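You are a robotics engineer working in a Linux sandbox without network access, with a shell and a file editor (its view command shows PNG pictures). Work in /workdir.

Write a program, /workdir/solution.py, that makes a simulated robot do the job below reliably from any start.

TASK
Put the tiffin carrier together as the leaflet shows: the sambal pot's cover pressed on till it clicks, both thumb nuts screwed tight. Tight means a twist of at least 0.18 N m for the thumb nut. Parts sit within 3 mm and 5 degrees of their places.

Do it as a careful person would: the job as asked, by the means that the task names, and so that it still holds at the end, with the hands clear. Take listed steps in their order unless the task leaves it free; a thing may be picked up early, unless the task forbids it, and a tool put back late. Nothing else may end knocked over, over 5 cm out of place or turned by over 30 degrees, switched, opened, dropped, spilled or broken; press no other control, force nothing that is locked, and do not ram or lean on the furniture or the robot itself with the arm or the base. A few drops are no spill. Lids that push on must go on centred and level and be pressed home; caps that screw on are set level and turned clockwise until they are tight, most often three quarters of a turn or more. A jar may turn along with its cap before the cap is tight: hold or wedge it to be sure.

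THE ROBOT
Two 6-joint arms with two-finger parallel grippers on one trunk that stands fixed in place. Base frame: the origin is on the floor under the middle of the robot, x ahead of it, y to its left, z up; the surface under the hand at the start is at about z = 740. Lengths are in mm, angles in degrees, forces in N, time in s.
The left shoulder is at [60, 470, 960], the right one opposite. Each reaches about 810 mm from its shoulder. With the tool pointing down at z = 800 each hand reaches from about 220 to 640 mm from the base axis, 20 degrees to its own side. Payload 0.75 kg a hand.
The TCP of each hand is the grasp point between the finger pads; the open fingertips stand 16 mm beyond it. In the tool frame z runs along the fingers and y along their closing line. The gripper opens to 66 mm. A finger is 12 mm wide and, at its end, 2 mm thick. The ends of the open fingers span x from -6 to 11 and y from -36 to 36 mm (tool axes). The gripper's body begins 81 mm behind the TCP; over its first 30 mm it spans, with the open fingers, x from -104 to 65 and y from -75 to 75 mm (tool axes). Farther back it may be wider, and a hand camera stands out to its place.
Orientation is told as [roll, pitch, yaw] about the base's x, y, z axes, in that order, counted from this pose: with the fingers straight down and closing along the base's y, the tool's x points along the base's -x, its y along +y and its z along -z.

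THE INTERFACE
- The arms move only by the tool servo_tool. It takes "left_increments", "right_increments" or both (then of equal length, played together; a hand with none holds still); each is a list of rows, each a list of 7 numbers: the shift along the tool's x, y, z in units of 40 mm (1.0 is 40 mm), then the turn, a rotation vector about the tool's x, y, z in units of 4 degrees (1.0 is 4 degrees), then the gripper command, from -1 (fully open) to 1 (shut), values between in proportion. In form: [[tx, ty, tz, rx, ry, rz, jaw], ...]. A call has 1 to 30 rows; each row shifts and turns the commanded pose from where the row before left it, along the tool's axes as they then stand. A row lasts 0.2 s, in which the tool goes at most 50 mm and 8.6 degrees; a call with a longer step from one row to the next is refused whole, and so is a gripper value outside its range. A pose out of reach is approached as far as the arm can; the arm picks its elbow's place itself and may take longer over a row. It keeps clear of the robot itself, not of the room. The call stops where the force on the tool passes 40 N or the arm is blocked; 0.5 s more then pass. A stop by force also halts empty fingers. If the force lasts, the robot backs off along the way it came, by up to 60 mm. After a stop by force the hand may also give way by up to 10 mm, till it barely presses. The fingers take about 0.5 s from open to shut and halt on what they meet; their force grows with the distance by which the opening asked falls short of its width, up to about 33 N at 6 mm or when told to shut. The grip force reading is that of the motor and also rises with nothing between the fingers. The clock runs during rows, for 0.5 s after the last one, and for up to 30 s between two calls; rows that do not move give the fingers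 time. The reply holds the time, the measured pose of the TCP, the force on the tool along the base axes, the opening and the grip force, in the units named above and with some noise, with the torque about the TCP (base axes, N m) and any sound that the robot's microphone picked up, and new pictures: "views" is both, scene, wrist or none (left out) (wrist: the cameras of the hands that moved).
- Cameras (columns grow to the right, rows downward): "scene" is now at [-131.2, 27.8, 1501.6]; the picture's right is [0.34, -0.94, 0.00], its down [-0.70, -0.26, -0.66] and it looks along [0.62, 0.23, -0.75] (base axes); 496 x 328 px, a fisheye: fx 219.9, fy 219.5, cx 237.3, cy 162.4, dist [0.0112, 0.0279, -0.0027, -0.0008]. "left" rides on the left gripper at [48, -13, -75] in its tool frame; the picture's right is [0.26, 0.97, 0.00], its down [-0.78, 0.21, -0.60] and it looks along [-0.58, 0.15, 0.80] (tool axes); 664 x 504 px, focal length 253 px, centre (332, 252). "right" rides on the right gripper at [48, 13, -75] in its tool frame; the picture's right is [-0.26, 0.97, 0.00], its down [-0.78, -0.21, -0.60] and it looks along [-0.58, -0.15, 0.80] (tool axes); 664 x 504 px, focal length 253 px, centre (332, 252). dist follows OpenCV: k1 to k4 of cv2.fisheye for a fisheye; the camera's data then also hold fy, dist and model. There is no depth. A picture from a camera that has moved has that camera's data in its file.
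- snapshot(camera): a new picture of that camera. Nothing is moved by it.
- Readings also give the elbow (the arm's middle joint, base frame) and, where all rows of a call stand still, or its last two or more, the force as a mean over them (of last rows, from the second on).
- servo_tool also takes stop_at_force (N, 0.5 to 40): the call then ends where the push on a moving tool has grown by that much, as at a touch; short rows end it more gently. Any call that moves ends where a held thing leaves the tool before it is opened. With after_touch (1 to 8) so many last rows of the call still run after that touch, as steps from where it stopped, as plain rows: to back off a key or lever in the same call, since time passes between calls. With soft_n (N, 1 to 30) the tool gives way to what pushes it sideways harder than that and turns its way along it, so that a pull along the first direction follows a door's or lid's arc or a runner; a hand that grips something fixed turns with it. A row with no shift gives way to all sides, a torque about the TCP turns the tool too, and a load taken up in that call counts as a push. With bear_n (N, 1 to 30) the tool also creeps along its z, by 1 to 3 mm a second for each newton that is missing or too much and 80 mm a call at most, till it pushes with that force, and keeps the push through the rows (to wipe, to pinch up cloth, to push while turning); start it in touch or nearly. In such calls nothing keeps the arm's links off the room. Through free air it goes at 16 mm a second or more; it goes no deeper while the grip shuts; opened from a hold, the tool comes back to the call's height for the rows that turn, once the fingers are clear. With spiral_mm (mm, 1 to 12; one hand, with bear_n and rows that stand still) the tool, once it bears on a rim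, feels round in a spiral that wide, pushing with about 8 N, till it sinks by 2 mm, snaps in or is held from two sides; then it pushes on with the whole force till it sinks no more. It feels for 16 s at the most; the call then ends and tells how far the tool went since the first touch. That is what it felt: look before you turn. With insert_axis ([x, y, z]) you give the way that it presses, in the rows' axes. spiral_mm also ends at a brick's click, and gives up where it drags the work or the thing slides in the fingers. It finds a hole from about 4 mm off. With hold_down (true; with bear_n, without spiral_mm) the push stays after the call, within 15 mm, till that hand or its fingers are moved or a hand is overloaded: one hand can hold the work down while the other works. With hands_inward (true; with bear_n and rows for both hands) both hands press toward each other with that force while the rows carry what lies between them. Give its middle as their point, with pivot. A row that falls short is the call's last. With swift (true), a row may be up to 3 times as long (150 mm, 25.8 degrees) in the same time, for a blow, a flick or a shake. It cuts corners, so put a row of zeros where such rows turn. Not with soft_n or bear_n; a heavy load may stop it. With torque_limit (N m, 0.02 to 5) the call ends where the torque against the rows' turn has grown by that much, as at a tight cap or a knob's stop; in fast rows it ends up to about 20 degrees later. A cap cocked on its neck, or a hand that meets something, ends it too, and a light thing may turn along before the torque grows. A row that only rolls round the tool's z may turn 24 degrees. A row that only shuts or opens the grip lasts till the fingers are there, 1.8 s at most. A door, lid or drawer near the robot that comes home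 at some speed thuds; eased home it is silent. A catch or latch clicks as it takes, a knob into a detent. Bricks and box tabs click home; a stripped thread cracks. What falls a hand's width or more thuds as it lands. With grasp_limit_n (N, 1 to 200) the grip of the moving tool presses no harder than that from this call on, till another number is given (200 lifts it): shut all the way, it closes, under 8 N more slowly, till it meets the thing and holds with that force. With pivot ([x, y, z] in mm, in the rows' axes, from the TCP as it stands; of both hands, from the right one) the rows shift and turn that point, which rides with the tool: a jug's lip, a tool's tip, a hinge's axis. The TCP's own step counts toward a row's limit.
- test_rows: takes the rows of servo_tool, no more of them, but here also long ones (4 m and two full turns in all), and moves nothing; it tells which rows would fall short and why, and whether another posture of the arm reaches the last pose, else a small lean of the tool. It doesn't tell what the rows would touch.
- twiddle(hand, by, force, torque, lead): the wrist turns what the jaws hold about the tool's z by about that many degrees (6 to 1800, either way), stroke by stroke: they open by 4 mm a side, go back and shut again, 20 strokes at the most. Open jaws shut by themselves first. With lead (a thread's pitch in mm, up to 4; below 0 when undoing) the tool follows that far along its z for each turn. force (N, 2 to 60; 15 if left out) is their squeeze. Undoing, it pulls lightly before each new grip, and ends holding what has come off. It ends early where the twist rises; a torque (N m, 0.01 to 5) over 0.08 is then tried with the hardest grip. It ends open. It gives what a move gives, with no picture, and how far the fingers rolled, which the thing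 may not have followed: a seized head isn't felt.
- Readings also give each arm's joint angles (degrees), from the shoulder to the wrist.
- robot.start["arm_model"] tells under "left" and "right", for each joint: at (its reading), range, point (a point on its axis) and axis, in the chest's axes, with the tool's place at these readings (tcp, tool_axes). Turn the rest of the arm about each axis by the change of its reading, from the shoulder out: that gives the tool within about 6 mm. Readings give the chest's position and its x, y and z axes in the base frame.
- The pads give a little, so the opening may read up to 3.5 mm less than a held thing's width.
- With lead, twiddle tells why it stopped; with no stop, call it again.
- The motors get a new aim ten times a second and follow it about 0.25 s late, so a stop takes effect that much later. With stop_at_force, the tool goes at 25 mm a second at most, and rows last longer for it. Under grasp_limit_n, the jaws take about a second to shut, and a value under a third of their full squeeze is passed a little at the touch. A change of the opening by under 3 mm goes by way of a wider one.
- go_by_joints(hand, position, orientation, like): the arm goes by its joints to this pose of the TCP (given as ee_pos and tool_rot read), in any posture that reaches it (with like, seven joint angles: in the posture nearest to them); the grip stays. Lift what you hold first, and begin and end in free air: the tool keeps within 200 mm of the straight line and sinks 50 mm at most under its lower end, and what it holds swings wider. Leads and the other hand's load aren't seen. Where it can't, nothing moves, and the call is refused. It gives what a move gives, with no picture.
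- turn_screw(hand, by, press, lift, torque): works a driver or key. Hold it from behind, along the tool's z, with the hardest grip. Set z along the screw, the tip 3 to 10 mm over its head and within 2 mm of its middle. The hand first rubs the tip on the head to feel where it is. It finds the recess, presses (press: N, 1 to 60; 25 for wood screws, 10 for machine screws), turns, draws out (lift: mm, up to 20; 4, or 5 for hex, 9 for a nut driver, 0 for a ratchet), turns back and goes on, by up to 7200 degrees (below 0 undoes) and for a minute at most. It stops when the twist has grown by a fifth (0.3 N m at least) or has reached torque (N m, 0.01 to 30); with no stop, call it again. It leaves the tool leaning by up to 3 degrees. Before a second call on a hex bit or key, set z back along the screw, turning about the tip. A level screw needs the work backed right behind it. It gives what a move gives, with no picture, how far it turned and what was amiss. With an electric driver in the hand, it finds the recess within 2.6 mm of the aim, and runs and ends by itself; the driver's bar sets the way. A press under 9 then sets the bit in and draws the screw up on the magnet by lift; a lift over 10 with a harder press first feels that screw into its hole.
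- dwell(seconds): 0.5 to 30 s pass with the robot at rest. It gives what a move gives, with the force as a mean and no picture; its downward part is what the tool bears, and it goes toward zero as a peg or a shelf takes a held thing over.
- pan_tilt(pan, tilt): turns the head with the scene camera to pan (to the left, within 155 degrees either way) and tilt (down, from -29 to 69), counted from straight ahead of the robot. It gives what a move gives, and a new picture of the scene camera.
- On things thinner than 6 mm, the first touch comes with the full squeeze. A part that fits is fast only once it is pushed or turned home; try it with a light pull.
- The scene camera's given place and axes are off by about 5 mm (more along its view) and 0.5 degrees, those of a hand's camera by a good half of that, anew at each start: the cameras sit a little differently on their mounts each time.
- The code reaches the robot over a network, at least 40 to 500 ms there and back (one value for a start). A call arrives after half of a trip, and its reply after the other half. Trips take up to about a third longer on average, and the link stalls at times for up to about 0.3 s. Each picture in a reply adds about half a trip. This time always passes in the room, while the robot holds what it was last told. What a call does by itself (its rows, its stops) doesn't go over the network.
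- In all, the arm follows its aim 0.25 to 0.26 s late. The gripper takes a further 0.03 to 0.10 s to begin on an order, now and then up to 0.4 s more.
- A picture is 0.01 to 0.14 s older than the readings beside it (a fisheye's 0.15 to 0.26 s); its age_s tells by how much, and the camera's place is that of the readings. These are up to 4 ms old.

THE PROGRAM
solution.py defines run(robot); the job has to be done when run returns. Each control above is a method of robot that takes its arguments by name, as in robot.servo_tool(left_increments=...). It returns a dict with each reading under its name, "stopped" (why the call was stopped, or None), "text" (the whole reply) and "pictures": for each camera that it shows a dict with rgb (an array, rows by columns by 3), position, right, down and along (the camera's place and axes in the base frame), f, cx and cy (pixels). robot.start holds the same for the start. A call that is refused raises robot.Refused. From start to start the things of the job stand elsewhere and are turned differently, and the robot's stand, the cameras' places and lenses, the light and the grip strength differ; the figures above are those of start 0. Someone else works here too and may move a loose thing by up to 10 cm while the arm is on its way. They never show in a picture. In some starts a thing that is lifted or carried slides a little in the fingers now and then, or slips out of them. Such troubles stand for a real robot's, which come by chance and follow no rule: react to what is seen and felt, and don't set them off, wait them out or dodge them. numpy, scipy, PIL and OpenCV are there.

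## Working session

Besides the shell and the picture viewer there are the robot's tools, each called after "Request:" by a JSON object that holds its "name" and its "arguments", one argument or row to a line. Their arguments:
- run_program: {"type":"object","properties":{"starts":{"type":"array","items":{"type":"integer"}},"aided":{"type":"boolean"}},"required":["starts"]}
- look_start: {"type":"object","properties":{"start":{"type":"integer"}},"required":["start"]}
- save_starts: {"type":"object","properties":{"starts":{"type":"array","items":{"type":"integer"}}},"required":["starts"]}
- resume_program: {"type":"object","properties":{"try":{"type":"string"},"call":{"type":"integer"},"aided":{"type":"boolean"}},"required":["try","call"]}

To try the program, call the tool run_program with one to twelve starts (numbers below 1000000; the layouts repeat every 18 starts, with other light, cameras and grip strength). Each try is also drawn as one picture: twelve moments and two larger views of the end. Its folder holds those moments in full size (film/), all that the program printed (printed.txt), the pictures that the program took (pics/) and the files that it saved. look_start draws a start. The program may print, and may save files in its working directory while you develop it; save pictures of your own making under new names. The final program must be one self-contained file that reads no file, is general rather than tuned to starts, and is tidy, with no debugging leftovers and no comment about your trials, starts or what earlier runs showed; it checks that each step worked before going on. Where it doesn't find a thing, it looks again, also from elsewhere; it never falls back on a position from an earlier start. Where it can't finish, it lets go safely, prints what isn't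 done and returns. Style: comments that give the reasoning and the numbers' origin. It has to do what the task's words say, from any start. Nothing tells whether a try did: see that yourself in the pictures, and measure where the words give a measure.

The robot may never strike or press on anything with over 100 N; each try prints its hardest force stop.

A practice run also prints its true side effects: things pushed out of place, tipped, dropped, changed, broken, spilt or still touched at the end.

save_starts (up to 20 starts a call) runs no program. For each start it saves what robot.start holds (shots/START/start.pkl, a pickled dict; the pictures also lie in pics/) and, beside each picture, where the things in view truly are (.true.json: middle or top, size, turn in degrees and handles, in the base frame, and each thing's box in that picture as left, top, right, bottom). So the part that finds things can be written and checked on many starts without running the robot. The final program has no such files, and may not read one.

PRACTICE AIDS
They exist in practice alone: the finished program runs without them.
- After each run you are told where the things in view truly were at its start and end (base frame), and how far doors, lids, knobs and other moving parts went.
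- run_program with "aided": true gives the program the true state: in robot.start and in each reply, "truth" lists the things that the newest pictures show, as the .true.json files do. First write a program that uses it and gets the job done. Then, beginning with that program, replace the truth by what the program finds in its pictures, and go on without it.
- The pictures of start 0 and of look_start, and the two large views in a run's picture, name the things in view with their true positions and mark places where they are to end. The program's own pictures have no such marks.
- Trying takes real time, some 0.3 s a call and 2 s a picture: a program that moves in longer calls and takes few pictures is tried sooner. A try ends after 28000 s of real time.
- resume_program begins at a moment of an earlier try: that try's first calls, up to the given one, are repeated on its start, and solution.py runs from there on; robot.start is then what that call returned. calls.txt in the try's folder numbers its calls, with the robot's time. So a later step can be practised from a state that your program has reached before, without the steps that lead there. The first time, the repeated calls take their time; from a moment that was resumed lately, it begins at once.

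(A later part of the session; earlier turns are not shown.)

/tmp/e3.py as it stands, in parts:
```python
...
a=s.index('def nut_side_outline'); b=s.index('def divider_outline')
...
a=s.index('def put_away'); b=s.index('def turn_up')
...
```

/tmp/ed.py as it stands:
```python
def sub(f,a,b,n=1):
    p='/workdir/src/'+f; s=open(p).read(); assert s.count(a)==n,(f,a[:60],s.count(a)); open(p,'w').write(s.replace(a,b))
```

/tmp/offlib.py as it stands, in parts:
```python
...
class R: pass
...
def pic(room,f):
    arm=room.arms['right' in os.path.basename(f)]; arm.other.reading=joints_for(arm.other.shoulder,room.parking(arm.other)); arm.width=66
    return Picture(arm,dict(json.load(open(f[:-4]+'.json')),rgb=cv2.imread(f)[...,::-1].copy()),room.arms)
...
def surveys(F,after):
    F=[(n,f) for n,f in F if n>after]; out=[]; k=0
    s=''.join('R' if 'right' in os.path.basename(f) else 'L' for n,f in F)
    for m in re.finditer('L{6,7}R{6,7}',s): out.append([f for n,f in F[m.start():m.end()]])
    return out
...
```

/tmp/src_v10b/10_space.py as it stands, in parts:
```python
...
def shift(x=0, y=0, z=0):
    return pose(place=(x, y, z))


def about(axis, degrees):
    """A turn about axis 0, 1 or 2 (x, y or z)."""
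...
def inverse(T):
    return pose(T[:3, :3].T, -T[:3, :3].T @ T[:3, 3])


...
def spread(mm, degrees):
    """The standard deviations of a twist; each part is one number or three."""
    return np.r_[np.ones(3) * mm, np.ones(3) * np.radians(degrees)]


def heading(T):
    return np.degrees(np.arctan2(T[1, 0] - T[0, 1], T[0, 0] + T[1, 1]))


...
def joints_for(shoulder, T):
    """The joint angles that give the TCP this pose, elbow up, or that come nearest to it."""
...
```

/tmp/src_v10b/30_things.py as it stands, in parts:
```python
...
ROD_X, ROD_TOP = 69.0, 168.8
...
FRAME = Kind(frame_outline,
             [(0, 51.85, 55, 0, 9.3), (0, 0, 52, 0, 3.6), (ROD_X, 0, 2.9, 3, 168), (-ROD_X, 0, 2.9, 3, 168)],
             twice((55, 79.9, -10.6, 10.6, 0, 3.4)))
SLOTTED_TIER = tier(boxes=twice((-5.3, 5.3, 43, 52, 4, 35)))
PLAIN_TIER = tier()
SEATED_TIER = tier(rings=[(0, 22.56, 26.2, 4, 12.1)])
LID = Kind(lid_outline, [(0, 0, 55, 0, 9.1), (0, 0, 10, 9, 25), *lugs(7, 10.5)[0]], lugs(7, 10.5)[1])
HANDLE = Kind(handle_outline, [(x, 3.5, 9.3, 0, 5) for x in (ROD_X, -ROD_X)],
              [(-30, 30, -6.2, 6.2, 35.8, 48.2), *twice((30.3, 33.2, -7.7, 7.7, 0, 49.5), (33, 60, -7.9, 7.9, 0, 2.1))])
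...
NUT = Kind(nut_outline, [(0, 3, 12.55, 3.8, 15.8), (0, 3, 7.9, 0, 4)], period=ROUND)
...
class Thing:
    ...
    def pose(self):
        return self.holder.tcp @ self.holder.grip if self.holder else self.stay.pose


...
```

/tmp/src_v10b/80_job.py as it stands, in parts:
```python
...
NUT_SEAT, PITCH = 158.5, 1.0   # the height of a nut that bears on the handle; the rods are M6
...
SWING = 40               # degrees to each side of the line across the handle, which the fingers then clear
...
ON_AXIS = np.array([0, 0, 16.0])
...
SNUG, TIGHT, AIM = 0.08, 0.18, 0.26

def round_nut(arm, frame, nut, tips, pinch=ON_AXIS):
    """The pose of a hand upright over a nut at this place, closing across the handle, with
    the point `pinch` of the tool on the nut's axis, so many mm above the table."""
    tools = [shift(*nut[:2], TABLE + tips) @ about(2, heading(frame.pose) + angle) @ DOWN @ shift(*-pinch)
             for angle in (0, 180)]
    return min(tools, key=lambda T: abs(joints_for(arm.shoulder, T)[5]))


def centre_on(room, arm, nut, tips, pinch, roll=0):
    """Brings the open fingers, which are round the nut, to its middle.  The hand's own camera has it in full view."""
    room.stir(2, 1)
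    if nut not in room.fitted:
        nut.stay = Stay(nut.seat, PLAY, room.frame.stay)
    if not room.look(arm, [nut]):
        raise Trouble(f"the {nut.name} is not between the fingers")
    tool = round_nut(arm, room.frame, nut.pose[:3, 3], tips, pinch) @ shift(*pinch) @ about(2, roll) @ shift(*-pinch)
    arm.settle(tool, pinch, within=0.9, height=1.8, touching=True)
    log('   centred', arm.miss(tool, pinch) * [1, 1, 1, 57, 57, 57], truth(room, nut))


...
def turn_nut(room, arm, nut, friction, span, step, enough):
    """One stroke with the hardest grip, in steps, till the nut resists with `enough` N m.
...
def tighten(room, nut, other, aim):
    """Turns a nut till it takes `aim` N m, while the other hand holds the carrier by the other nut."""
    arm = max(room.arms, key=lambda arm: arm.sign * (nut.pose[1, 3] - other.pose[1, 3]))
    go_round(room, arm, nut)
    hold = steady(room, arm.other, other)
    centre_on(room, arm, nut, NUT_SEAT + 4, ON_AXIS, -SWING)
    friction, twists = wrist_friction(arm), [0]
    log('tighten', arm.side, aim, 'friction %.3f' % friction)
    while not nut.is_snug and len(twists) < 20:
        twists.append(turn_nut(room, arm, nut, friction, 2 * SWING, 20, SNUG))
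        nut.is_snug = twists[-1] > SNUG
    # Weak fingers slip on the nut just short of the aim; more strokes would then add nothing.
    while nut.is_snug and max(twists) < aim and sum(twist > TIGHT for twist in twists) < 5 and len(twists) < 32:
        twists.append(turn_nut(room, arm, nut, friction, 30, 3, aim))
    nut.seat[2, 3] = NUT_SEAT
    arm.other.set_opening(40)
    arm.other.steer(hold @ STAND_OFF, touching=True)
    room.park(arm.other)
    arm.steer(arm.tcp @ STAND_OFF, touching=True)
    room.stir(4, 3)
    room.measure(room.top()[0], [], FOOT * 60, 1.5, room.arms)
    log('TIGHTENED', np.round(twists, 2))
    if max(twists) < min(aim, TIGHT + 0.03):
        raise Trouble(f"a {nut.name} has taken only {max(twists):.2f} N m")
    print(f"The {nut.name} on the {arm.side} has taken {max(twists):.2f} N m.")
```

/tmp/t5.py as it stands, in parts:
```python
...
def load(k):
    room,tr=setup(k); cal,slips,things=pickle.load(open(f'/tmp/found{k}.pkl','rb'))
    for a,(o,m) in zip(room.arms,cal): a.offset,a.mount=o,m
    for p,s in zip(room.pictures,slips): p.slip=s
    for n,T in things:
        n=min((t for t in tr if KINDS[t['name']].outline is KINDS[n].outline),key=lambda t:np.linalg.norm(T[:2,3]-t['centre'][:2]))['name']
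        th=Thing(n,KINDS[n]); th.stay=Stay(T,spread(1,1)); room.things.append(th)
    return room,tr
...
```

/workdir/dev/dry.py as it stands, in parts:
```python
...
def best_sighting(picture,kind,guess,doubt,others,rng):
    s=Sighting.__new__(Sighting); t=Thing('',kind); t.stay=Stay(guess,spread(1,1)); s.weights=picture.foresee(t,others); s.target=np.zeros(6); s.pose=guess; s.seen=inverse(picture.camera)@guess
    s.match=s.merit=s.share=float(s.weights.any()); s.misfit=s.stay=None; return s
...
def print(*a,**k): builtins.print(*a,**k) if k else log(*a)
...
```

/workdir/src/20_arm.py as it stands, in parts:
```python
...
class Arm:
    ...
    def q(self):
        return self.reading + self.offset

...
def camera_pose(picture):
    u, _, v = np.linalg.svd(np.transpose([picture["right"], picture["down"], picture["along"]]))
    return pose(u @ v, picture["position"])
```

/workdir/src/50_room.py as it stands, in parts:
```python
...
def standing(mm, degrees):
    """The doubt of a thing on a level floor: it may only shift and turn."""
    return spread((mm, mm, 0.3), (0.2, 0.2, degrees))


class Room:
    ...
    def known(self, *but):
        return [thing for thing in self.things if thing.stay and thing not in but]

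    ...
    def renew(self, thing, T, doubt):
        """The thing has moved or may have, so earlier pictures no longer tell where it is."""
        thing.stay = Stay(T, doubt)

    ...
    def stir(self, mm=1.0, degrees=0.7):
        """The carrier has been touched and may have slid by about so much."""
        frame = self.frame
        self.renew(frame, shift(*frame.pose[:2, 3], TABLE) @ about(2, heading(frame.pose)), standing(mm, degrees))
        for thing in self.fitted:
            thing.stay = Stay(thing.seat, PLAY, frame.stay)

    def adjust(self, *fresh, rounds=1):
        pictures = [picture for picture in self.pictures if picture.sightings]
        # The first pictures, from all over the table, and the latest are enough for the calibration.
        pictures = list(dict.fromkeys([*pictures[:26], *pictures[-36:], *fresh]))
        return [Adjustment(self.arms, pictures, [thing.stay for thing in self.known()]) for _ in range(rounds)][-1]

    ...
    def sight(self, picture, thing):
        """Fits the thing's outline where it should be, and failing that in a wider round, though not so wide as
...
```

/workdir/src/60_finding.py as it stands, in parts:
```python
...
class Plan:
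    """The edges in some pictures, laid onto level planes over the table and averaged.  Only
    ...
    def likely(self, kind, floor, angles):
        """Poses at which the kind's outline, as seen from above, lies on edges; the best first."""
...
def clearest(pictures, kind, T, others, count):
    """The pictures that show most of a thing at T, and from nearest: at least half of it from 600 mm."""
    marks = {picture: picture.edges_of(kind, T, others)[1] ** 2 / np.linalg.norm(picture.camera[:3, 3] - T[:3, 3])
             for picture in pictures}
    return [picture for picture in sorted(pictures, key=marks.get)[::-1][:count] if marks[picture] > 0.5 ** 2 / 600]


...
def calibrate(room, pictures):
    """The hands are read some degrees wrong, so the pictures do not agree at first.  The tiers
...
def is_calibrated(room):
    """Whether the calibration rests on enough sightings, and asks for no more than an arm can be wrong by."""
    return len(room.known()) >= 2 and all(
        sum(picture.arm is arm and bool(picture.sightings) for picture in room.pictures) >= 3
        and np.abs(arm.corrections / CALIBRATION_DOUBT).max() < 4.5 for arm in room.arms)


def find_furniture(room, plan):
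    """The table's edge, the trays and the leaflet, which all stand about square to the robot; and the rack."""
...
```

View /workdir/runs/030_start84/film.png

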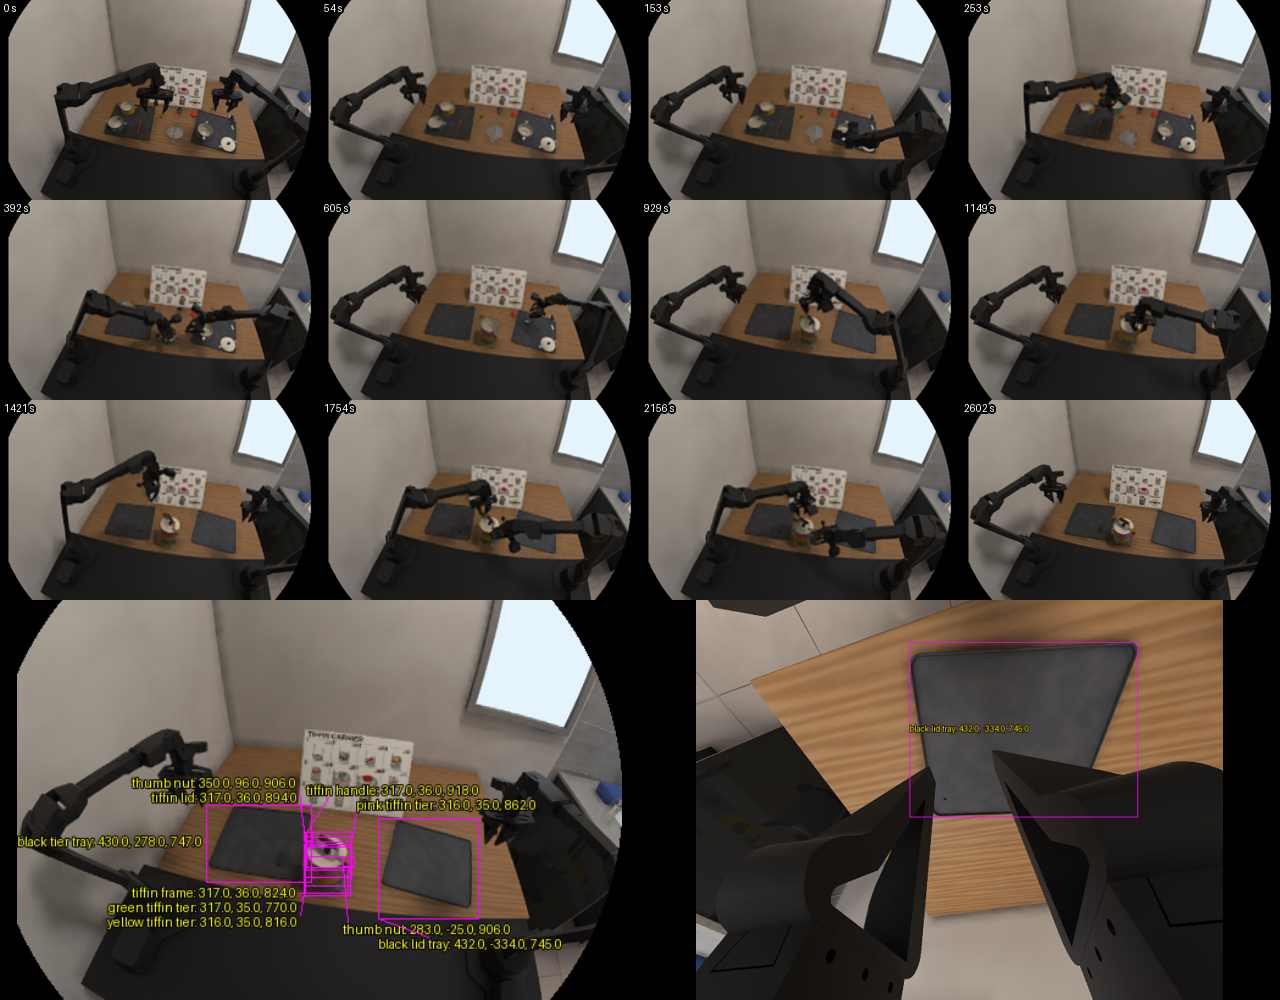

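```bash
cd /workdir; cat /tmp/gb.py | head -20; python3 /tmp/gb.py 030_start84; d=runs/030_start84; grep -n "go_by_joints" $d/calls.txt | awk -F: '{print $1}' | tr '\n' ' '; ls $d/pics/*.png | sed 's/.*\///; s/.png//' | sort -n | sed -n '150,200p' | tr '\n' ' '; cat /tmp/sheet.py
```

```text
import sys,glob,os
# picture number of the last snapshot before each anchor
for run in sys.argv[1:]:
    C=[l.split() for l in open(f'/workdir/runs/{run}/calls.txt')]
    P=sorted(int(os.path.basename(f).split('_')[0]) for f in glob.glob(f'/workdir/runs/{run}/pics/*.png')); P=[p for p in P if p>0]
    k=0; out=[]; prev=''
    for c in C:
        if c[3]=='snapshot': k+=1
        if c[3]=='go_by_joints' and prev!='go_by_joints' and k: out.append((int(c[0]),float(c[1]),P[k-1]))
        prev=c[3]
    print(run,len(P),k,out)
030_start84 300 300 [(1066, 1845.7, 1125), (1128, 1947.8, 1189), (1188, 2052.4, 1250), (1248, 2158.0, 1311), (1307, 2261.1, 1370), (1365, 2365.2, 1429), (1423, 2469.2, 1474), (1484, 2577.2, 1550)]
1 2 1066 1067 1128 1129 1188 1189 1248 1249 1307 1308 1365 1366 1423 1424 1484 1485 663_left 665_left 667_left 670_left 677_left 678_right 683_right 715_right 717_right 722_left 729_left 735_left 737_left 745_left 748_left 751_left 756_left 761_left 763_right 765_right 768_right 770_right 772_right 774_right 779_left 784_left 820_left 822_right 838_left 846_left 854_left 873_left 890_right 898_right 906_right 915_right 923_right 938_right 956_right 977_right 993_left 1003_left 1020_left 1034_left 1048_left 1063_left 1078_left 1092_left 1106_left 1125_left 1142_left import sys,glob,os,cv2,numpy as np,json
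run,a,b=sys.argv[1],int(sys.argv[2]),int(sys.argv[3]); cols=int(sys.argv[4]) if sys.argv[4:] else 6
fs=sorted([(int(os.path.basename(f).split('_')[0]),f) for f in glob.glob(f'/workdir/runs/{run}/pics/*.png')]); fs=[(n,f) for n,f in fs if a<=n<=b]
W=1800//cols; H=int(W*504/664); ims=[]
for n,f in fs:
    im=cv2.resize(cv2.imread(f),(W,H),interpolation=cv2.INTER_AREA); cv2.putText(im,os.path.basename(f)[:-4],(3,16),0,.55,(0,255,255),2); ims.append(im)
while len(ims)%cols: ims.append(np.zeros((H,W,3),np.uint8))
cv2.imwrite('/tmp/sheet.png',np.vstack([np.hstack(ims[i:i+cols]) for i in range(0,len(ims),cols)])); print(len(fs))
```

```bash
cd /workdir; d=runs/030_start84/pics; python3 - <<'EOF'
import cv2,numpy as np,glob
d='/workdir/runs/030_start84/pics/'
ns=[1078,1092,1106,1125,1189,1250,1311,1370,1429,1550,1020,1048]
ims=[]
for n in ns:
    f=glob.glob(d+f'{n}_*.png')[0]; im=cv2.imread(f)[140:420,170:520]; im=cv2.resize(im,None,fx=1.3,fy=1.3,interpolation=cv2.INTER_CUBIC); cv2.putText(im,f.split('/')[-1],(3,16),0,.55,(0,255,255),2); ims.append(im)
cv2.imwrite('/tmp/sheet.png',np.vstack([np.hstack(ims[i:i+4]) for i in range(0,12,4)]))
EOF
sed -n '925,1066p' runs/030_start84/calls.txt | cut -c1-150 | awk '{printf "%s:%s:%s ", $1,$2,substr($4,1,4)}'; sed -n '/^def nut_outline/,/^def /p' src/30_things.py; grep -n "NUT = \|NUT_SEAT =\|ON_AXIS =\|^PAD\|LOOSE" src/*.py | head
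```

```text
925:1658.8:serv 926:1665.5:serv 927:1667.7:serv 928:1668.8:serv 929:1669.8:serv 930:1670.9:serv 931:1671.8:serv 932:1672.8:serv 933:1674.2:serv 934:1674.2:snap 935:1678.3:serv 936:1679.2:serv 937:1680.2:serv 938:1681.5:serv 939:1682.7:serv 940:1683.8:serv 941:1685.0:serv 942:1686.1:serv 943:1687.3:serv 944:1687.3:snap 945:1688.8:serv 946:1689.7:serv 947:1690.7:serv 948:1691.6:serv 949:1693.0:serv 950:1694.1:serv 951:1695.5:serv 952:1696.6:serv 953:1697.8:serv 954:1699.0:serv 955:1700.1:serv 956:1701.2:serv 957:1702.4:serv 958:1703.5:serv 959:1704.7:serv 960:1707.5:serv 961:1707.5:snap 962:1709.0:serv 963:1710.3:serv 964:1711.5:serv 965:1712.6:serv 966:1713.8:serv 967:1714.9:serv 968:1716.1:serv 969:1717.2:serv 970:1718.4:serv 971:1719.5:serv 972:1720.7:serv 973:1721.8:serv 974:1724.6:serv 975:1724.6:snap 976:1726.2:serv 977:1727.6:serv 978:1728.7:serv 979:1729.9:serv 980:1731.0:serv 981:1732.2:serv 982:1733.3:serv 983:1734.5:serv 984:1735.6:serv 985:1736.8:serv 986:1737.9:serv 987:1739.1:serv 988:1741.8:serv 989:1741.9:snap 990:1743.3:serv 991:1744.7:serv 992:1745.8:serv 993:1747.0:serv 994:1748.1:serv 995:1749.3:serv 996:1750.4:serv 997:1751.6:serv 998:1752.7:serv 999:1753.9:serv 1000:1755.0:serv 1001:1756.2:serv 1002:1758.9:serv 1003:1759.0:snap 1004:1760.7:serv 1005:1761.7:serv 1006:1763.0:serv 1007:1764.2:serv 1008:1765.3:serv 1009:1766.5:serv 1010:1767.7:serv 1011:1768.8:serv 1012:1770.0:serv 1013:1771.1:serv 1014:1772.3:serv 1015:1773.4:serv 1016:1774.5:serv 1017:1777.3:serv 1018:1777.3:snap 1019:1778.8:serv 1020:1780.1:serv 1021:1781.3:serv 1022:1782.4:serv 1023:1783.6:serv 1024:1784.7:serv 1025:1785.9:serv 1026:1787.0:serv 1027:1788.2:serv 1028:1789.3:serv 1029:1790.5:serv 1030:1791.6:serv 1031:1794.4:serv 1032:1794.4:snap 1033:1795.8:serv 1034:1797.1:serv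 1035:1798.3:serv 1036:1799.4:serv 1037:1800.6:serv 1038:1801.7:serv 1039:1802.9:serv 1040:1804.0:serv 1041:1805.2:serv 1042:1806.3:serv 1043:1807.5:serv 1044:1808.6:serv 1045:1811.4:serv 1046:1811.4:snap 1047:1818.4:serv 1048:1824.9:serv 1049:1825.7:serv 1050:1826.7:serv 1051:1827.6:serv 1052:1828.5:serv 1053:1829.9:serv 1054:1831.2:serv 1055:1832.4:serv 1056:1833.5:serv 1057:1834.7:serv 1058:1835.8:serv 1059:1837.0:serv 1060:1838.1:serv 1061:1839.3:serv 1062:1840.4:serv 1063:1841.6:serv 1064:1844.3:serv 1065:1844.4:snap 1066:1845.7:go_b def nut_outline(eye):
    return [circle(12.6, 15.8, 32), circle(3.07, 15.8, 12, 1), near_half(circle(12.55, 3.8, 24), eye),
            flanks((0, 0, 5), (0, 0, 14), 12.55, 4, eye)]


def nut_side_outline(eye):
src/30_things.py:245:NUT = Kind(nut_outline, [(0, 3, 12.55, 3.8, 15.8), (0, 3, 7.9, 0, 4)], period=ROUND)
src/30_things.py:250:UPTURNED_NUT = Fallen(NUT, nut_side_outline, on_top=True)
src/70_handling.py:7:PAD = np.array([4.0, 0, 9])   # the middle of the fingertips' pads, in tool axes
src/80_job.py:259:GENTLE, LOOSE = 23, 35   # openings that turn a free nut of 25 mm, and that pass round it
src/80_job.py:260:ON_AXIS = np.array([0, 0, 16.0])
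src/80_job.py:327:        release(arm, LOOSE, 0)
src/80_job.py:333:        arm.wind((LOOSE, middle - SWING), (GENTLE, middle + SWING))
src/80_job.py:337:    arm.wind((LOOSE, middle))
src/80_job.py:348:        arm.wind((LOOSE, start + 4 * step))
src/80_job.py:369:    arm.wind((0, arm.reading[5] - DEAD_BAND[5]), (LOOSE, arm.reading[5]), (LOOSE, start))
```

View /tmp/sheet.png

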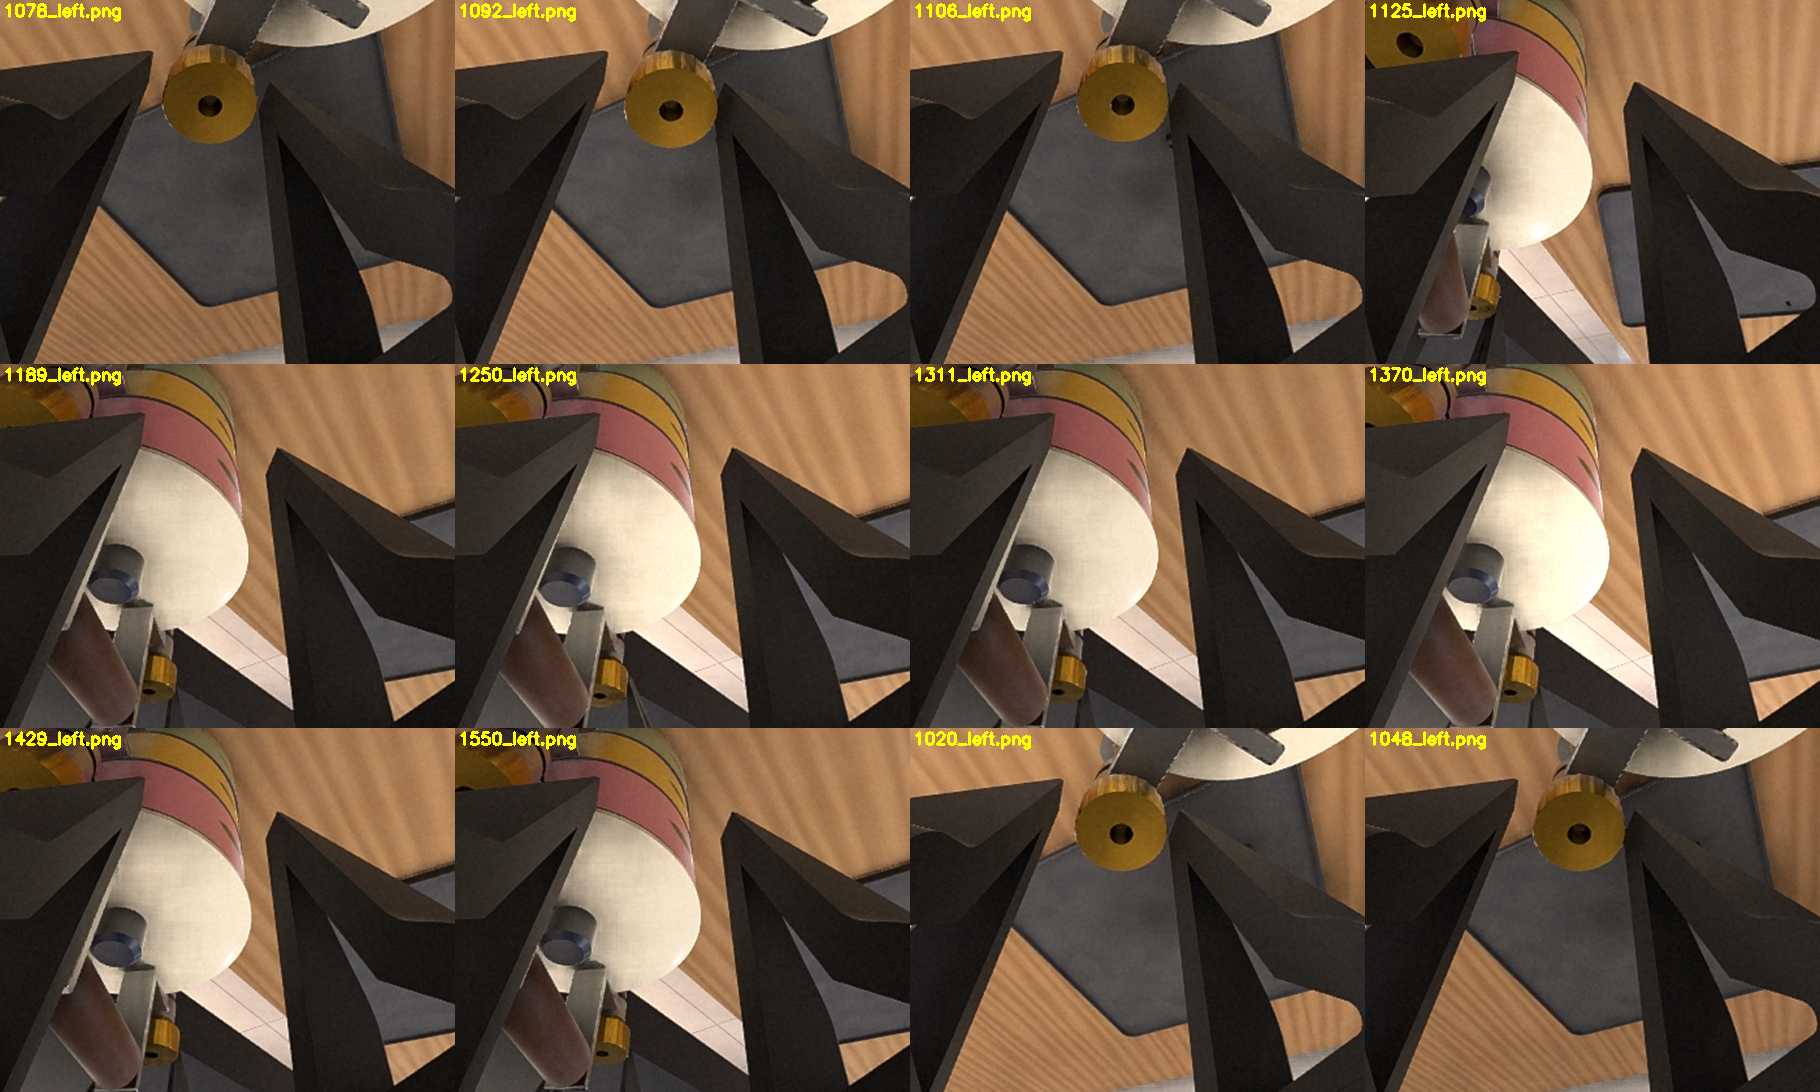

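```bash
cd /workdir; sed -n '1044,1050p;1100,1128p' runs/030_start84/calls.txt | cut -c1-170; grep -n "JOINT_RANGE =" -A3 src/10_space.py; grep -n "SWING =" -B3 -A3 src/*.py; sed -n '/^def joints_for/,/^def /p' src/10_space.py; sed -n '/^def is_shifted/,/^def /p;/^def upright_spare/,/^def /p' src/*.py
cat > /tmp/q84.py <<'EOF'
exec(open('/tmp/offlib.py').read())
S0=pickle.load(open('/workdir/shots/12/start.pkl','rb')); r=R(); r.start=S0; room=Room(r,[])
F=sorted([(int(os.path.basename(f).split('_')[0]),f) for f in glob.glob('/workdir/runs/030_start84/pics/*.png')])
for n,f in F:
    if 815<=n<=1125 or 1160<n<1190:
        arm=room.arms['right' in os.path.basename(f)]; T=camera_pose(json.load(open(f[:-4]+'.json')))@inverse(arm.told_mount)
        print(n,arm.side,np.round(T[:3,3]),np.round(joints_for(arm.shoulder,T)))
EOF
python3 /tmp/q84.py
```

```text
1044 1808.6 s servo_tool
1045 1811.4 s servo_tool
1046 1811.4 s snapshot
1047 1818.4 s servo_tool
1048 1824.9 s servo_tool
1049 1825.7 s servo_tool
1050 1826.7 s servo_tool
1100 1901.0 s servo_tool
1101 1901.1 s snapshot
1102 1903.5 s servo_tool
1103 1903.6 s snapshot
1104 1906.0 s servo_tool
1105 1906.0 s snapshot
1106 1908.9 s servo_tool
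1107 1909.0 s snapshot
1108 1910.7 s servo_tool
1109 1910.7 s snapshot
1110 1913.8 s servo_tool
1111 1918.3 s servo_tool
1112 1923.9 s servo_tool
1113 1925.1 s servo_tool
1114 1926.1 s servo_tool
1115 1927.3 s servo_tool
1116 1929.0 s servo_tool
1117 1935.7 s servo_tool
1118 1938.0 s servo_tool
1119 1939.2 s servo_tool
1120 1940.2 s servo_tool
1121 1941.3 s servo_tool
1122 1942.3 s servo_tool
1123 1943.2 s servo_tool
1124 1944.2 s servo_tool
1125 1945.1 s servo_tool
1126 1946.5 s servo_tool
1127 1946.5 s snapshot
1128 1947.8 s go_by_joints
110:JOINT_RANGE = np.array([[-130, 130], [-70, 68], [-65, 62], [-110, 110], [12, 120], [-170, 170]])
111-DOWN = about(1, 180)  # the tool at roll, pitch, yaw = 0
112-
113-
src/80_job.py-255-        raise Trouble(f"the {cover.name} has not clicked home")
src/80_job.py-256-
src/80_job.py-257-
src/80_job.py:258:SWING = 40               # degrees to each side of the line across the handle, which the fingers then clear
src/80_job.py-259-GENTLE, LOOSE = 23, 35   # openings that turn a free nut of 25 mm, and that pass round it
src/80_job.py-260-ON_AXIS = np.array([0, 0, 16.0])
src/80_job.py-261-# N m: a nut has met the handle; the task's figure; and what is aimed at, since a reading scatters by 0.02.
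def joints_for(shoulder, T):
    """The joint angles that give the TCP this pose, elbow up, or that come nearest to it."""
    x, y, z = T[:3, 3] - HAND * T[:3, 2] - shoulder
    upper, crook = np.linalg.norm(UPPER_ARM), np.arctan2(UPPER_ARM[0], UPPER_ARM[2])
    far = min(max(np.linalg.norm([x, y, z]), 50), upper + FOREARM - 1)
    rise = np.arctan2(z, np.hypot(x, y)) + np.arccos((upper ** 2 + far ** 2 - FOREARM ** 2) / (2 * upper * far))
    elbow = np.arccos((upper ** 2 + FOREARM ** 2 - far ** 2) / (2 * upper * FOREARM))
    q = np.degrees([np.arctan2(y, x), np.pi / 2 - rise - crook, np.pi / 2 + crook - elbow])
    M = (about(2, q[0]) @ about(1, q[1] + q[2])).T[:3, :3] @ T[:3, :3] @ about(1, -90)[:3, :3]
    wrist = np.arctan2(M[1, 0], -M[2, 0]), np.arccos(np.clip(M[0, 0], -1, 1)), np.arctan2(M[0, 1], M[0, 2])
    return np.r_[q, np.degrees(wrist)]


def jacobian(shoulder, q):
def upright_spare(arm, T):
    """Degrees of the elbow's range that are left with the hand upright over a nut at T."""
    q = arm.reach(shift(z=30) @ shift(*T[:3, 3]) @ GRASPS[NUT][0].tool)
    return -99 if q is None else q[2] - JOINT_RANGE[2, 0]


def tightening_spare(room, T):
def is_shifted(room):
    return np.linalg.norm((room.frame.pose - room.site)[:2, 3]) > 30 or tightening_spare(room, room.frame.pose) < 2


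def reach_for_rod(room, site):
820 left [389.  24. 947.] [-53.  51. -60.  -1. 103. 109.]
822 right [395. -75. 924.] [30. 29. 14. 91. 61. 15.]
838 left [394.  39. 916.] [-54.  43. -38.   5.  86. -88.]
846 left [393.  38. 920.] [ -54.   43.  -38.    5.   86. -105.]
854 left [392.  39. 916.] [ -54.   42.  -37.    5.   85. -128.]
873 left [333.  61. 922.] [-46.  17.  11. -39.  44.  -3.]
890 right [275. -36. 914.] [ 64.  28. -12.  -1.  73.  31.]
898 right [275. -35. 918.] [ 64.  28. -12.  -0.  73.  14.]
906 right [276. -34. 918.] [ 64.  28. -12.  -1.  73.  -9.]
915 right [278. -36. 918.] [ 63.  28. -12.  -0.  73.  -9.]
923 right [277. -38. 917.] [ 64.  28. -12.  -1.  73. -10.]
938 right [279. -38. 918.] [ 63.  27. -12.  -0.  73. -10.]
956 right [280. -36. 917.] [ 63.  28. -12.  -0.  73.  15.]
977 right [363. -19. 966.] [  47.   35.  -29.   28.   80. -114.]
993 left [395.  39. 913.] [-54.  43. -39.   5.  86. -87.]
1003 left [396.  37. 921.] [ -54.   43.  -39.    5.   86. -103.]
1020 left [396.  42. 917.] [ -54.   42.  -37.    5.   85. -103.]
1034 left [395.  44. 917.] [ -54.   41.  -36.    5.   84. -103.]
1048 left [393.  47. 917.] [ -54.   41.  -34.    5.   84. -104.]
1063 left [392.  49. 918.] [ -54.   40.  -33.    5.   83. -105.]
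1078 left [391.  52. 915.] [ -54.   39.  -32.    5.   83. -105.]
1092 left [389.  53. 915.] [ -54.   39.  -31.    5.   82. -105.]
1106 left [387.  56. 917.] [ -54.   38.  -29.    5.   82. -106.]
1125 left [380.  50. 920.] [-55.  38. -30.   5.  83.  73.]
1162 right [ 406. -463.  993.] [  3.  -4.  18.  -4.  71. -61.]
1164 right [ 476. -263.  999.] [ 25.  16.  -9.   4.  75. -71.]
1166 right [ 397. -156. 1016.] [45. 11. -4. -5. 70. -5.]
1168 right [ 344. -101. 1015.] [ 49.  16. -12.   8.  78.  47.]
1170 right [ 444. -148. 1034.] [42. 12. -6. -6. 60. 38.]
1189 left [382.  54. 913.] [-54.  38. -29.   5.  82.  88.]
```

```bash
cd /workdir; for b in 025 026 027 028 030; do echo -n "$b: "; for d in runs/${b}_*; do tail -1 $d/calls.txt | awk '{printf "%d ", $2}'; done; echo; done
cat > /tmp/e5.py <<'EOF'
exec(open('/tmp/ed.py').read())
sub('80_job.py','''def round_nut(arm, frame, nut, tips, pinch=ON_AXIS):
    """The pose of a hand upright over a nut at this place, closing across the handle, with
    the point `pinch` of the tool on the nut's axis, so many mm above the table."""
''','''def round_nut(arm, frame, nut, tips, pinch=ON_AXIS, wrist=0):
    """The pose of a hand upright over a nut at this place, closing across the handle, with the point `pinch` of
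    the tool on the nut's axis, so many mm above the table.  Of the two ways round, the one nearer to `wrist`."""
''')
sub('80_job.py','abs(joints_for(arm.shoulder, T)[5]))','abs(joints_for(arm.shoulder, T)[5] - wrist))')
sub('80_job.py','''    tool = round_nut(arm, room.frame, nut.pose[:3, 3], tips, pinch) @ shift(*pinch) @ about(2, roll) @ shift(*-pinch)
''','''    # There is no room to turn the hand about here, however the carrier may have swivelled.
    tool = round_nut(arm, room.frame, nut.pose[:3, 3], tips, pinch, arm.q[5])
    tool = tool @ shift(*pinch) @ about(2, roll) @ shift(*-pinch)
''')
sub('80_job.py','''    while not nut.is_snug and len(twists) < 20:
        twists.append(turn_nut(room, arm, nut, friction, 2 * SWING, 20, SNUG))
        nut.is_snug = twists[-1] > SNUG
    # Weak fingers slip on the nut just short of the aim; more strokes would then add nothing.
    while nut.is_snug and max(twists) < aim and sum(twist > TIGHT for twist in twists) < 5 and len(twists) < 32:
        twists.append(turn_nut(room, arm, nut, friction, 30, 3, aim))
''','''    # Weak fingers slip on the nut just short of the aim; more strokes would then add nothing.
    while max(twists) < aim and sum(twist > TIGHT for twist in twists) < 5 and len(twists) < 25:
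        stroke = (30, 3, aim) if nut.is_snug else (2 * SWING, 20, SNUG)
        twists.append(turn_nut(room, arm, nut, friction, *stroke))
        nut.is_snug = twists[-1] > SNUG
''')
EOF
python3 /tmp/e5.py
cat > /tmp/c84.py <<'EOF'
import sys
exec(open('/tmp/offlib.py').read())
S0=pickle.load(open('/workdir/shots/12/start.pkl','rb')); run='030_start84'
r=R(); r.start=dict(S0,pictures={k:dict(v,f=json.load(open(f'/workdir/runs/{run}/pics/000_{k}.json'))['f']) for k,v in S0['pictures'].items() if k!='scene'})
F=sorted([(int(os.path.basename(f).split('_')[0]),f) for f in glob.glob(f'/workdir/runs/{run}/pics/*.png') if '/000_' not in f and 'scene' not in f])
th=[Thing(k,v) for k,v in dict(green=SLOTTED_TIER,yellow=PLAIN_TIER,pink=SEATED_TIER,lid=LID).items()]; room=Room(r,th)
if __name__=='__main__' and not os.path.exists('/tmp/cal84.pkl'):
    P=[pic(room,f) for n,f in F[:14]]; room.pictures+=P; calibrate(room,P); find_furniture(room,Plan(P,3))
    for n,f in F[14:24]:
        p=pic(room,f); room.pictures.append(p); [room.sight(p,t) for t in th if t.stay]; room.adjust(rounds=2)
    pickle.dump([(a.offset,a.mount) for a in room.arms],open('/tmp/cal84.pkl','wb')); print([np.round(t.pose[:3,3]) for t in room.known()], is_calibrated(room))
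EOF
time python3 /tmp/c84.py; cat /tmp/offlib.py | cut -c1-250; sed -n '/^def handle_outline/,/^def /p;/^def lid_outline/,/^def /p' src/30_things.py; grep -n "^HANDLE\|^LID\|^FRAME" -A2 src/30_things.py
```

```text
025: 728 1018 725 534 595 899 713 1325 754 1247 928 1272 
026: 2193 2541 2133 3129 3397 3026 2364 1861 2480 2128 2176 2123 
027: 
028: 2872 316 325 785 461 625 353 870 488 283 2505 545 
030: 2602 1696 2098 1886 
[array([357., 356., 746.]), array([ 395., -241.,  744.]), array([518., 324., 747.]), array([ 322., -413.,  744.]), array([ 428., -335.,  740.]), array([428., 275., 740.]), array([630., -30., 740.])] True
import sys,os,glob,json,pickle,time,builtins,warnings; sys.path.insert(0,'/workdir/dev'); os.environ['OPENBLAS_NUM_THREADS']='1'
import build; os.chdir('/tmp/off'); exec(build.source()+open('/workdir/dev/aid.py').read())
keep=record=lambda *a:None; truth=lambda *a:''; VERB=[0]
def log(*a):
    if VERB[0]: print(*a)
class R: pass
def files(st): return sorted([(int(os.path.basename(f).split('_')[0]),f) for f in glob.glob(f'/workdir/runs/026_start{st}/pics/*.png') if '/000_' not in f])
def pic(room,f):
    arm=room.arms['right' in os.path.basename(f)]; arm.other.reading=joints_for(arm.other.shoulder,room.parking(arm.other)); arm.width=66
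    return Picture(arm,dict(json.load(open(f[:-4]+'.json')),rgb=cv2.imread(f)[...,::-1].copy()),room.arms)
def setup(st,frame_at,other_nut):
    r=R(); r.start=pickle.load(open(f'/workdir/shots/{st}/start.pkl','rb'))
    names=dict(green=SLOTTED_TIER,yellow=PLAIN_TIER,pink=SEATED_TIER,lid=LID,frame=FRAME,handle=HANDLE,nut=NUT,nut2=NUT)
    th={k:Thing(k,v) for k,v in names.items()}; room=Room(r,list(th.values())); F=files(st); cache=f'/tmp/off/cal{st}.pkl'
    if not os.path.exists(cache):
        P=[pic(room,f) for n,f in F[:14]]; room.pictures+=P; calibrate(room,P); find_furniture(room,Plan(P,3))
        for n,f in F[14:24]:
            p=pic(room,f); room.pictures.append(p)
            for t in room.known():
                if t.kind in (*TINTS,LID): room.sight(p,t)
            room.adjust(rounds=3)
        find_furniture(room,Plan(P,3))
        pickle.dump(([(a.offset,a.mount) for a in room.arms],room.front,[(t.kind is TRAY,t.pose) for t in room.known() if t.kind in (TRAY,LEAFLET)]),open(cache,'wb'))
    cal,front,fur=pickle.load(open(cache,'rb')); th={k:Thing(k,v) for k,v in names.items()}; room=Room(r,list(th.values())); room.front=front
    for a,(o,m) in zip(room.arms,cal): a.offset,a.mount=o,m
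    for tr,T in fur: room.things.append(Thing('f',TRAY if tr else LEAFLET)); room.renew(room.things[-1],T,standing(1,1))
    room.frame=th['frame']; room.renew(room.frame,shift(*frame_at[:2],740)@about(2,frame_at[2]),standing(1,1))
    for k,z in (('green',4),('yellow',50),('pink',96),('lid',141.5),('handle',153.5)): th[k].seat=shift(z=z); room.fitted.append(th[k])
    room.stir(); room.renew(th['nut2'],shift(*other_nut),standing(1,1)); return room,th,F
def surveys(F,after):
    F=[(n,f) for n,f in F if n>after]; out=[]; k=0
    s=''.join('R' if 'right' in os.path.basename(f) else 'L' for n,f in F)
    for m in re.finditer('L{6,7}R{6,7}',s): out.append([f for n,f in F[m.start():m.end()]])
    return out
CASES={81:((330,-3,-146),(459,-213,744),600,(524,70,753)),75:((331,2,-142),(276,-40,899),970,(632,120,753))}
def zoom(P,kind,T,others=(),size=200,pad=10):
    u=P.project(apply(inverse(P.camera)@T,kind.points)); c=u.mean(0); h=np.ptp(u,axis=0).max()/2+pad; S=size/2/h
    im=cv2.warpAffine(np.clip(developed(P),0,255).astype(np.uint8),np.array([[S,0,size/2-S*c[0]],[0,S,size/2-S*c[1]]]),(size,size),flags=cv2.INTER_CUBIC); raw=im.copy()
    e,_=P.edges_of(kind,T,list(others))
    for x in (P.project(apply(inverse(P.camera)@T,e[:,:3]))-c)*S+size/2: cv2.circle(im,tuple(int(v) for v in np.round(x*16)),18,(0,255,255),-1,cv2.LINE_AA,4)
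    return np.vstack([raw[::-1,::-1],im[::-1,::-1]])[...,::-1]
def lid_outline(eye):
    return [circle(55.1, 9.1, 70, -1), near_half(circle(10.05, 9.4, 20, 1), eye),
            flanks((0, 0, 10), (0, 0, 23), 10.05, 4, eye, 1), *lug_eyes(10.5)]


def frame_outline(eye):
def handle_outline(eye):
    end = [circle(9.55, 5, 20, 0, ROD_X, (-125, 125)), circle(3.47, 5, 12, 1, ROD_X),
           both_sides(stroke((38, 7.9, 2.1), (60, 7.9, 2.1), 5, (0, 1, 0))),
           stroke((33.2, -7, 49.5), (33.2, 7, 49.5), 4, (1, 0, 0)),
           stroke((30.3, -7, 49.5), (30.3, 7, 49.5), 4, (-1, 0, 0)),
           both_sides(stroke((33.2, 7.7, 8), (33.2, 7.7, 46), 5, (0, 1, 0)))]
    return [flanks((-26, 0, 42), (26, 0, 42), 8.8, 14, eye), *both_ends(end)]


def half_line(mm, eye):
233:FRAME = Kind(frame_outline,
234-             [(0, 51.85, 55, 0, 9.3), (0, 0, 52, 0, 3.6), (ROD_X, 0, 2.9, 3, 168), (-ROD_X, 0, 2.9, 3, 168)],
235-             twice((55, 79.9, -10.6, 10.6, 0, 3.4)))
--
239:LID = Kind(lid_outline, [(0, 0, 55, 0, 9.1), (0, 0, 10, 9, 25), *lugs(7, 10.5)[0]], lugs(7, 10.5)[1])
240:HANDLE = Kind(handle_outline, [(x, 3.5, 9.3, 0, 5) for x in (ROD_X, -ROD_X)],
241-              [(-30, 30, -6.2, 6.2, 35.8, 48.2), *twice((30.3, 33.2, -7.7, 7.7, 0, 49.5), (33, 60, -7.9, 7.9, 0, 2.1))])
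242-# The pot mirrors what is round it, so one side of its rim often does not show.
tail: cannot open 'runs/027_*/calls.txt' for reading: No such file or directory

real	0m35.899s
user	0m35.636s
sys	0m0.368s
```

```bash
cd /workdir; cat > /tmp/f84.py <<'EOF'
exec(open('/tmp/c84.py').read())
cal=pickle.load(open('/tmp/cal84.pkl','rb'))
def make(x,y,h,upto):
    names=dict(green=SLOTTED_TIER,yellow=PLAIN_TIER,pink=SEATED_TIER,lid=LID,frame=FRAME,handle=HANDLE,n1=NUT,n2=NUT)
    th={k:Thing(k,v) for k,v in names.items()}; room=Room(r,list(th.values())); room.front=260
    for a,(o,m) in zip(room.arms,cal): a.offset,a.mount=o,m
    room.frame=th['frame']; room.renew(room.frame,shift(x,y,740)@about(2,h),standing(1,1))
    for k,s in [('green',shift(z=4)),('yellow',shift(z=50)),('pink',shift(z=96)),('lid',shift(z=141.5)),('handle',shift(z=153.5)),('n1',shift(ROD_X,0,NUT_SEAT)),('n2',shift(-ROD_X,0,NUT_SEAT))][:upto]: th[k].seat=s; room.fitted.append(th[k])
    room.stir(); return room,th
SV=surveys(F,1125)
EOF
cat > /tmp/g84.py <<'EOF'
exec(open('/tmp/f84.py').read())
k=int(sys.argv[1]); room,th=make(330,20,35,7); P=[pic(room,f) for f in SV[k]]; plan=Plan(P,2.5)
for t in room.things: t.stay=None
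for kind,z in ((LID,881.5),(HANDLE,893.5)):
    t=time.time(); print('kind',kind is HANDLE,[ (np.round(T[:2,3]).tolist(),round(heading(T))) for T in itertools.islice((T for T in itertools.islice(plan.likely(kind,z,range(0,180,5)),60) if np.linalg.norm(T[:2,3]-(330,20))<125),3)],'%.1fs'%(time.time()-t))
    doubt=np.diag(spread((2.5, 2.5, 3), (1.5, 1.5, 3)) ** 2); out=[]; t=time.time()
    for h in (0,20,35,45,52,60,68,90,120,150):
        T=shift(317,36,z)@about(2,h); V=clearest(P,kind,T,[],4); m=[best_sighting(v,kind,T,doubt,[],room.rng).merit for v in V]
        out.append('%d:%.2f(%d)'%(h,sum(sorted(np.clip(m,0,1))[-3:])/np.clip(len(V),2,3),len(V)))
    print('   ',*out,'%.1fs'%(time.time()-t))
EOF
python3 /tmp/g84.py 0 > /tmp/a0.txt 2>&1 & python3 /tmp/g84.py 5 > /tmp/a1.txt 2>&1; wait; cat /tmp/a0.txt /tmp/a1.txt | cut -c1-250
```

```text
kind False [([315.0, 22.0], 60), ([315.0, -8.0], 70), ([345.0, 10.0], 75)] 2.6s
    0:0.39(4) 20:0.35(4) 35:0.37(4) 45:0.38(4) 52:0.34(4) 60:0.41(4) 68:0.36(4) 90:0.42(4) 120:0.44(4) 150:0.38(4) 3.3s
kind True [([315.0, 20.0], 60)] 4.5s
    0:0.22(4) 20:0.19(4) 35:0.20(4) 45:0.30(4) 52:0.38(4) 60:0.48(4) 68:0.43(4) 90:0.26(4) 120:0.22(4) 150:0.21(4) 3.4s
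kind False [([315.0, 32.0], 60), ([300.0, 140.0], 150), ([322.0, 102.0], 85)] 2.7s
    0:0.56(4) 20:0.50(4) 35:0.49(4) 45:0.49(4) 52:0.48(4) 60:0.52(4) 68:0.50(4) 90:0.45(4) 120:0.55(4) 150:0.57(4) 3.4s
kind True [([315.0, 32.0], 60), ([240.0, 72.0], 20), ([288.0, -20.0], 65)] 4.5s
    0:0.25(4) 20:0.23(4) 35:0.25(4) 45:0.41(4) 52:0.52(4) 60:0.57(4) 68:0.53(4) 90:0.25(4) 120:0.21(4) 150:0.22(4) 3.6s
```

```bash
cd /workdir; cat > /tmp/g84.py <<'EOF'
exec(open('/tmp/f84.py').read())
doubt=np.diag(spread((2.5, 2.5, 3), (1.5, 1.5, 3)) ** 2)
for k in map(int,sys.argv[1].split(',')):
    room,th=make(330,20,35,7); P=[pic(room,f) for f in SV[k]]; plan=Plan(P,2.5)
    C=[T@shift(z=-141.5) for T in itertools.islice((T for T in itertools.islice(plan.likely(LID,881.5,range(0,180,5)),60) if np.linalg.norm(T[:2,3]-(330,20))<125),2)]
    for T in C+[C[0]@about(2,a) for a in (-10,-25,90)]:
        room.frame.stay.pose=T; room.stir(); out=[]
        for n in ('lid','handle','pink','n1','n2'):
            t=th[n]
            for oth in (room.known(t),[]) if n in('lid','handle') else (room.known(t),):
                V=clearest(P,t.kind,t.pose,oth,4); m=[best_sighting(v,t.kind,t.pose,doubt,oth,room.rng).merit for v in V]
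                out.append('%s%s %.2f(%d)'%(n,'' if oth else '-bare',sum(sorted(np.clip(m,0,1))[-3:])/np.clip(len(V),2,3),len(V)))
        print(k,np.round(T[:2,3]),round(heading(T)),*out,flush=True)
EOF
python3 /tmp/g84.py 0,2 > /tmp/a0.txt 2>&1 & python3 /tmp/g84.py 5,6 > /tmp/a1.txt 2>&1; wait; cat /tmp/a0.txt /tmp/a1.txt | cut -c1-250
```

```text
0 [315.  22.] 60 lid 0.91(4) lid-bare 0.55(4) handle 0.82(4) handle-bare 0.59(4) pink 0.00(0) n1 0.83(4) n2 0.84(4)
0 [315.  -8.] 70 lid 0.33(4) lid-bare 0.29(4) handle 0.47(4) handle-bare 0.46(4) pink 0.00(0) n1 0.56(4) n2 0.19(3)
0 [315.  22.] 50 lid 0.83(4) lid-bare 0.50(4) handle 0.63(4) handle-bare 0.42(4) pink 0.00(0) n1 0.70(4) n2 0.39(4)
0 [315.  22.] 35 lid 0.72(4) lid-bare 0.55(4) handle 0.34(4) handle-bare 0.26(4) pink 0.00(0) n1 0.22(4) n2 0.08(3)
0 [315.  22.] 150 lid 0.71(4) lid-bare 0.55(4) handle 0.19(4) handle-bare 0.19(4) pink 0.00(0) n1 0.14(4) n2 0.31(4)
2 [315.  32.] 60 lid 0.85(3) lid-bare 0.55(4) handle 0.73(3) handle-bare 0.57(4) pink 0.00(0) n1 0.85(4) n2 0.82(3)
2 [342.  20.] 70 lid 0.20(4) lid-bare 0.16(4) handle 0.28(4) handle-bare 0.31(4) pink 0.00(0) n1 0.40(4) n2 0.42(4)
2 [315.  32.] 50 lid 0.77(3) lid-bare 0.55(4) handle 0.66(3) handle-bare 0.53(4) pink 0.00(0) n1 0.75(4) n2 0.82(4)
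2 [315.  32.] 35 lid 0.64(4) lid-bare 0.48(4) handle 0.31(3) handle-bare 0.27(4) pink 0.00(0) n1 0.24(4) n2 0.13(3)
2 [315.  32.] 150 lid 0.62(3) lid-bare 0.53(4) handle 0.22(3) handle-bare 0.19(4) pink 0.00(0) n1 0.13(2) n2 0.22(4)
5 [315.  32.] 60 lid 0.87(3) lid-bare 0.55(4) handle 0.77(4) handle-bare 0.59(4) pink 0.00(0) n1 0.89(4) n2 0.78(2)
5 [300. 140.] 150 lid 0.17(3) lid-bare 0.19(4) handle 0.28(3) handle-bare 0.29(4) pink 0.00(0) n1 0.24(1) n2 0.65(4)
5 [315.  32.] 50 lid 0.75(3) lid-bare 0.48(4) handle 0.56(4) handle-bare 0.46(4) pink 0.00(0) n1 0.82(4) n2 0.73(2)
5 [315.  32.] 35 lid 0.67(3) lid-bare 0.49(4) handle 0.28(4) handle-bare 0.25(4) pink 0.00(0) n1 0.26(4) n2 0.44(2)
5 [315.  32.] 150 lid 0.60(3) lid-bare 0.57(4) handle 0.23(4) handle-bare 0.25(4) pink 0.00(0) n1 0.11(1) n2 0.20(4)
6 [315.  32.] 60 lid 0.81(2) lid-bare 0.50(4) handle 0.85(4) handle-bare 0.55(4) pink 0.00(0) n1 0.84(4) n2 0.81(3)
6 [318.  62.] 120 lid 0.31(3) lid-bare 0.24(4) handle 0.24(3) handle-bare 0.18(4) pink 0.00(0) n1 0.39(2) n2 0.23(4)
6 [315.  32.] 50 lid 0.76(3) lid-bare 0.43(4) handle 0.68(4) handle-bare 0.49(4) pink 0.00(0) n1 0.77(4) n2 0.75(2)
6 [315.  32.] 35 lid 0.69(4) lid-bare 0.48(4) handle 0.31(4) handle-bare 0.24(4) pink 0.00(0) n1 0.23(4) n2 0.00(0)
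6 [315.  32.] 150 lid 0.64(3) lid-bare 0.53(4) handle 0.24(4) handle-bare 0.21(4) pink 0.00(0) n1 0.10(1) n2 0.23(4)
```

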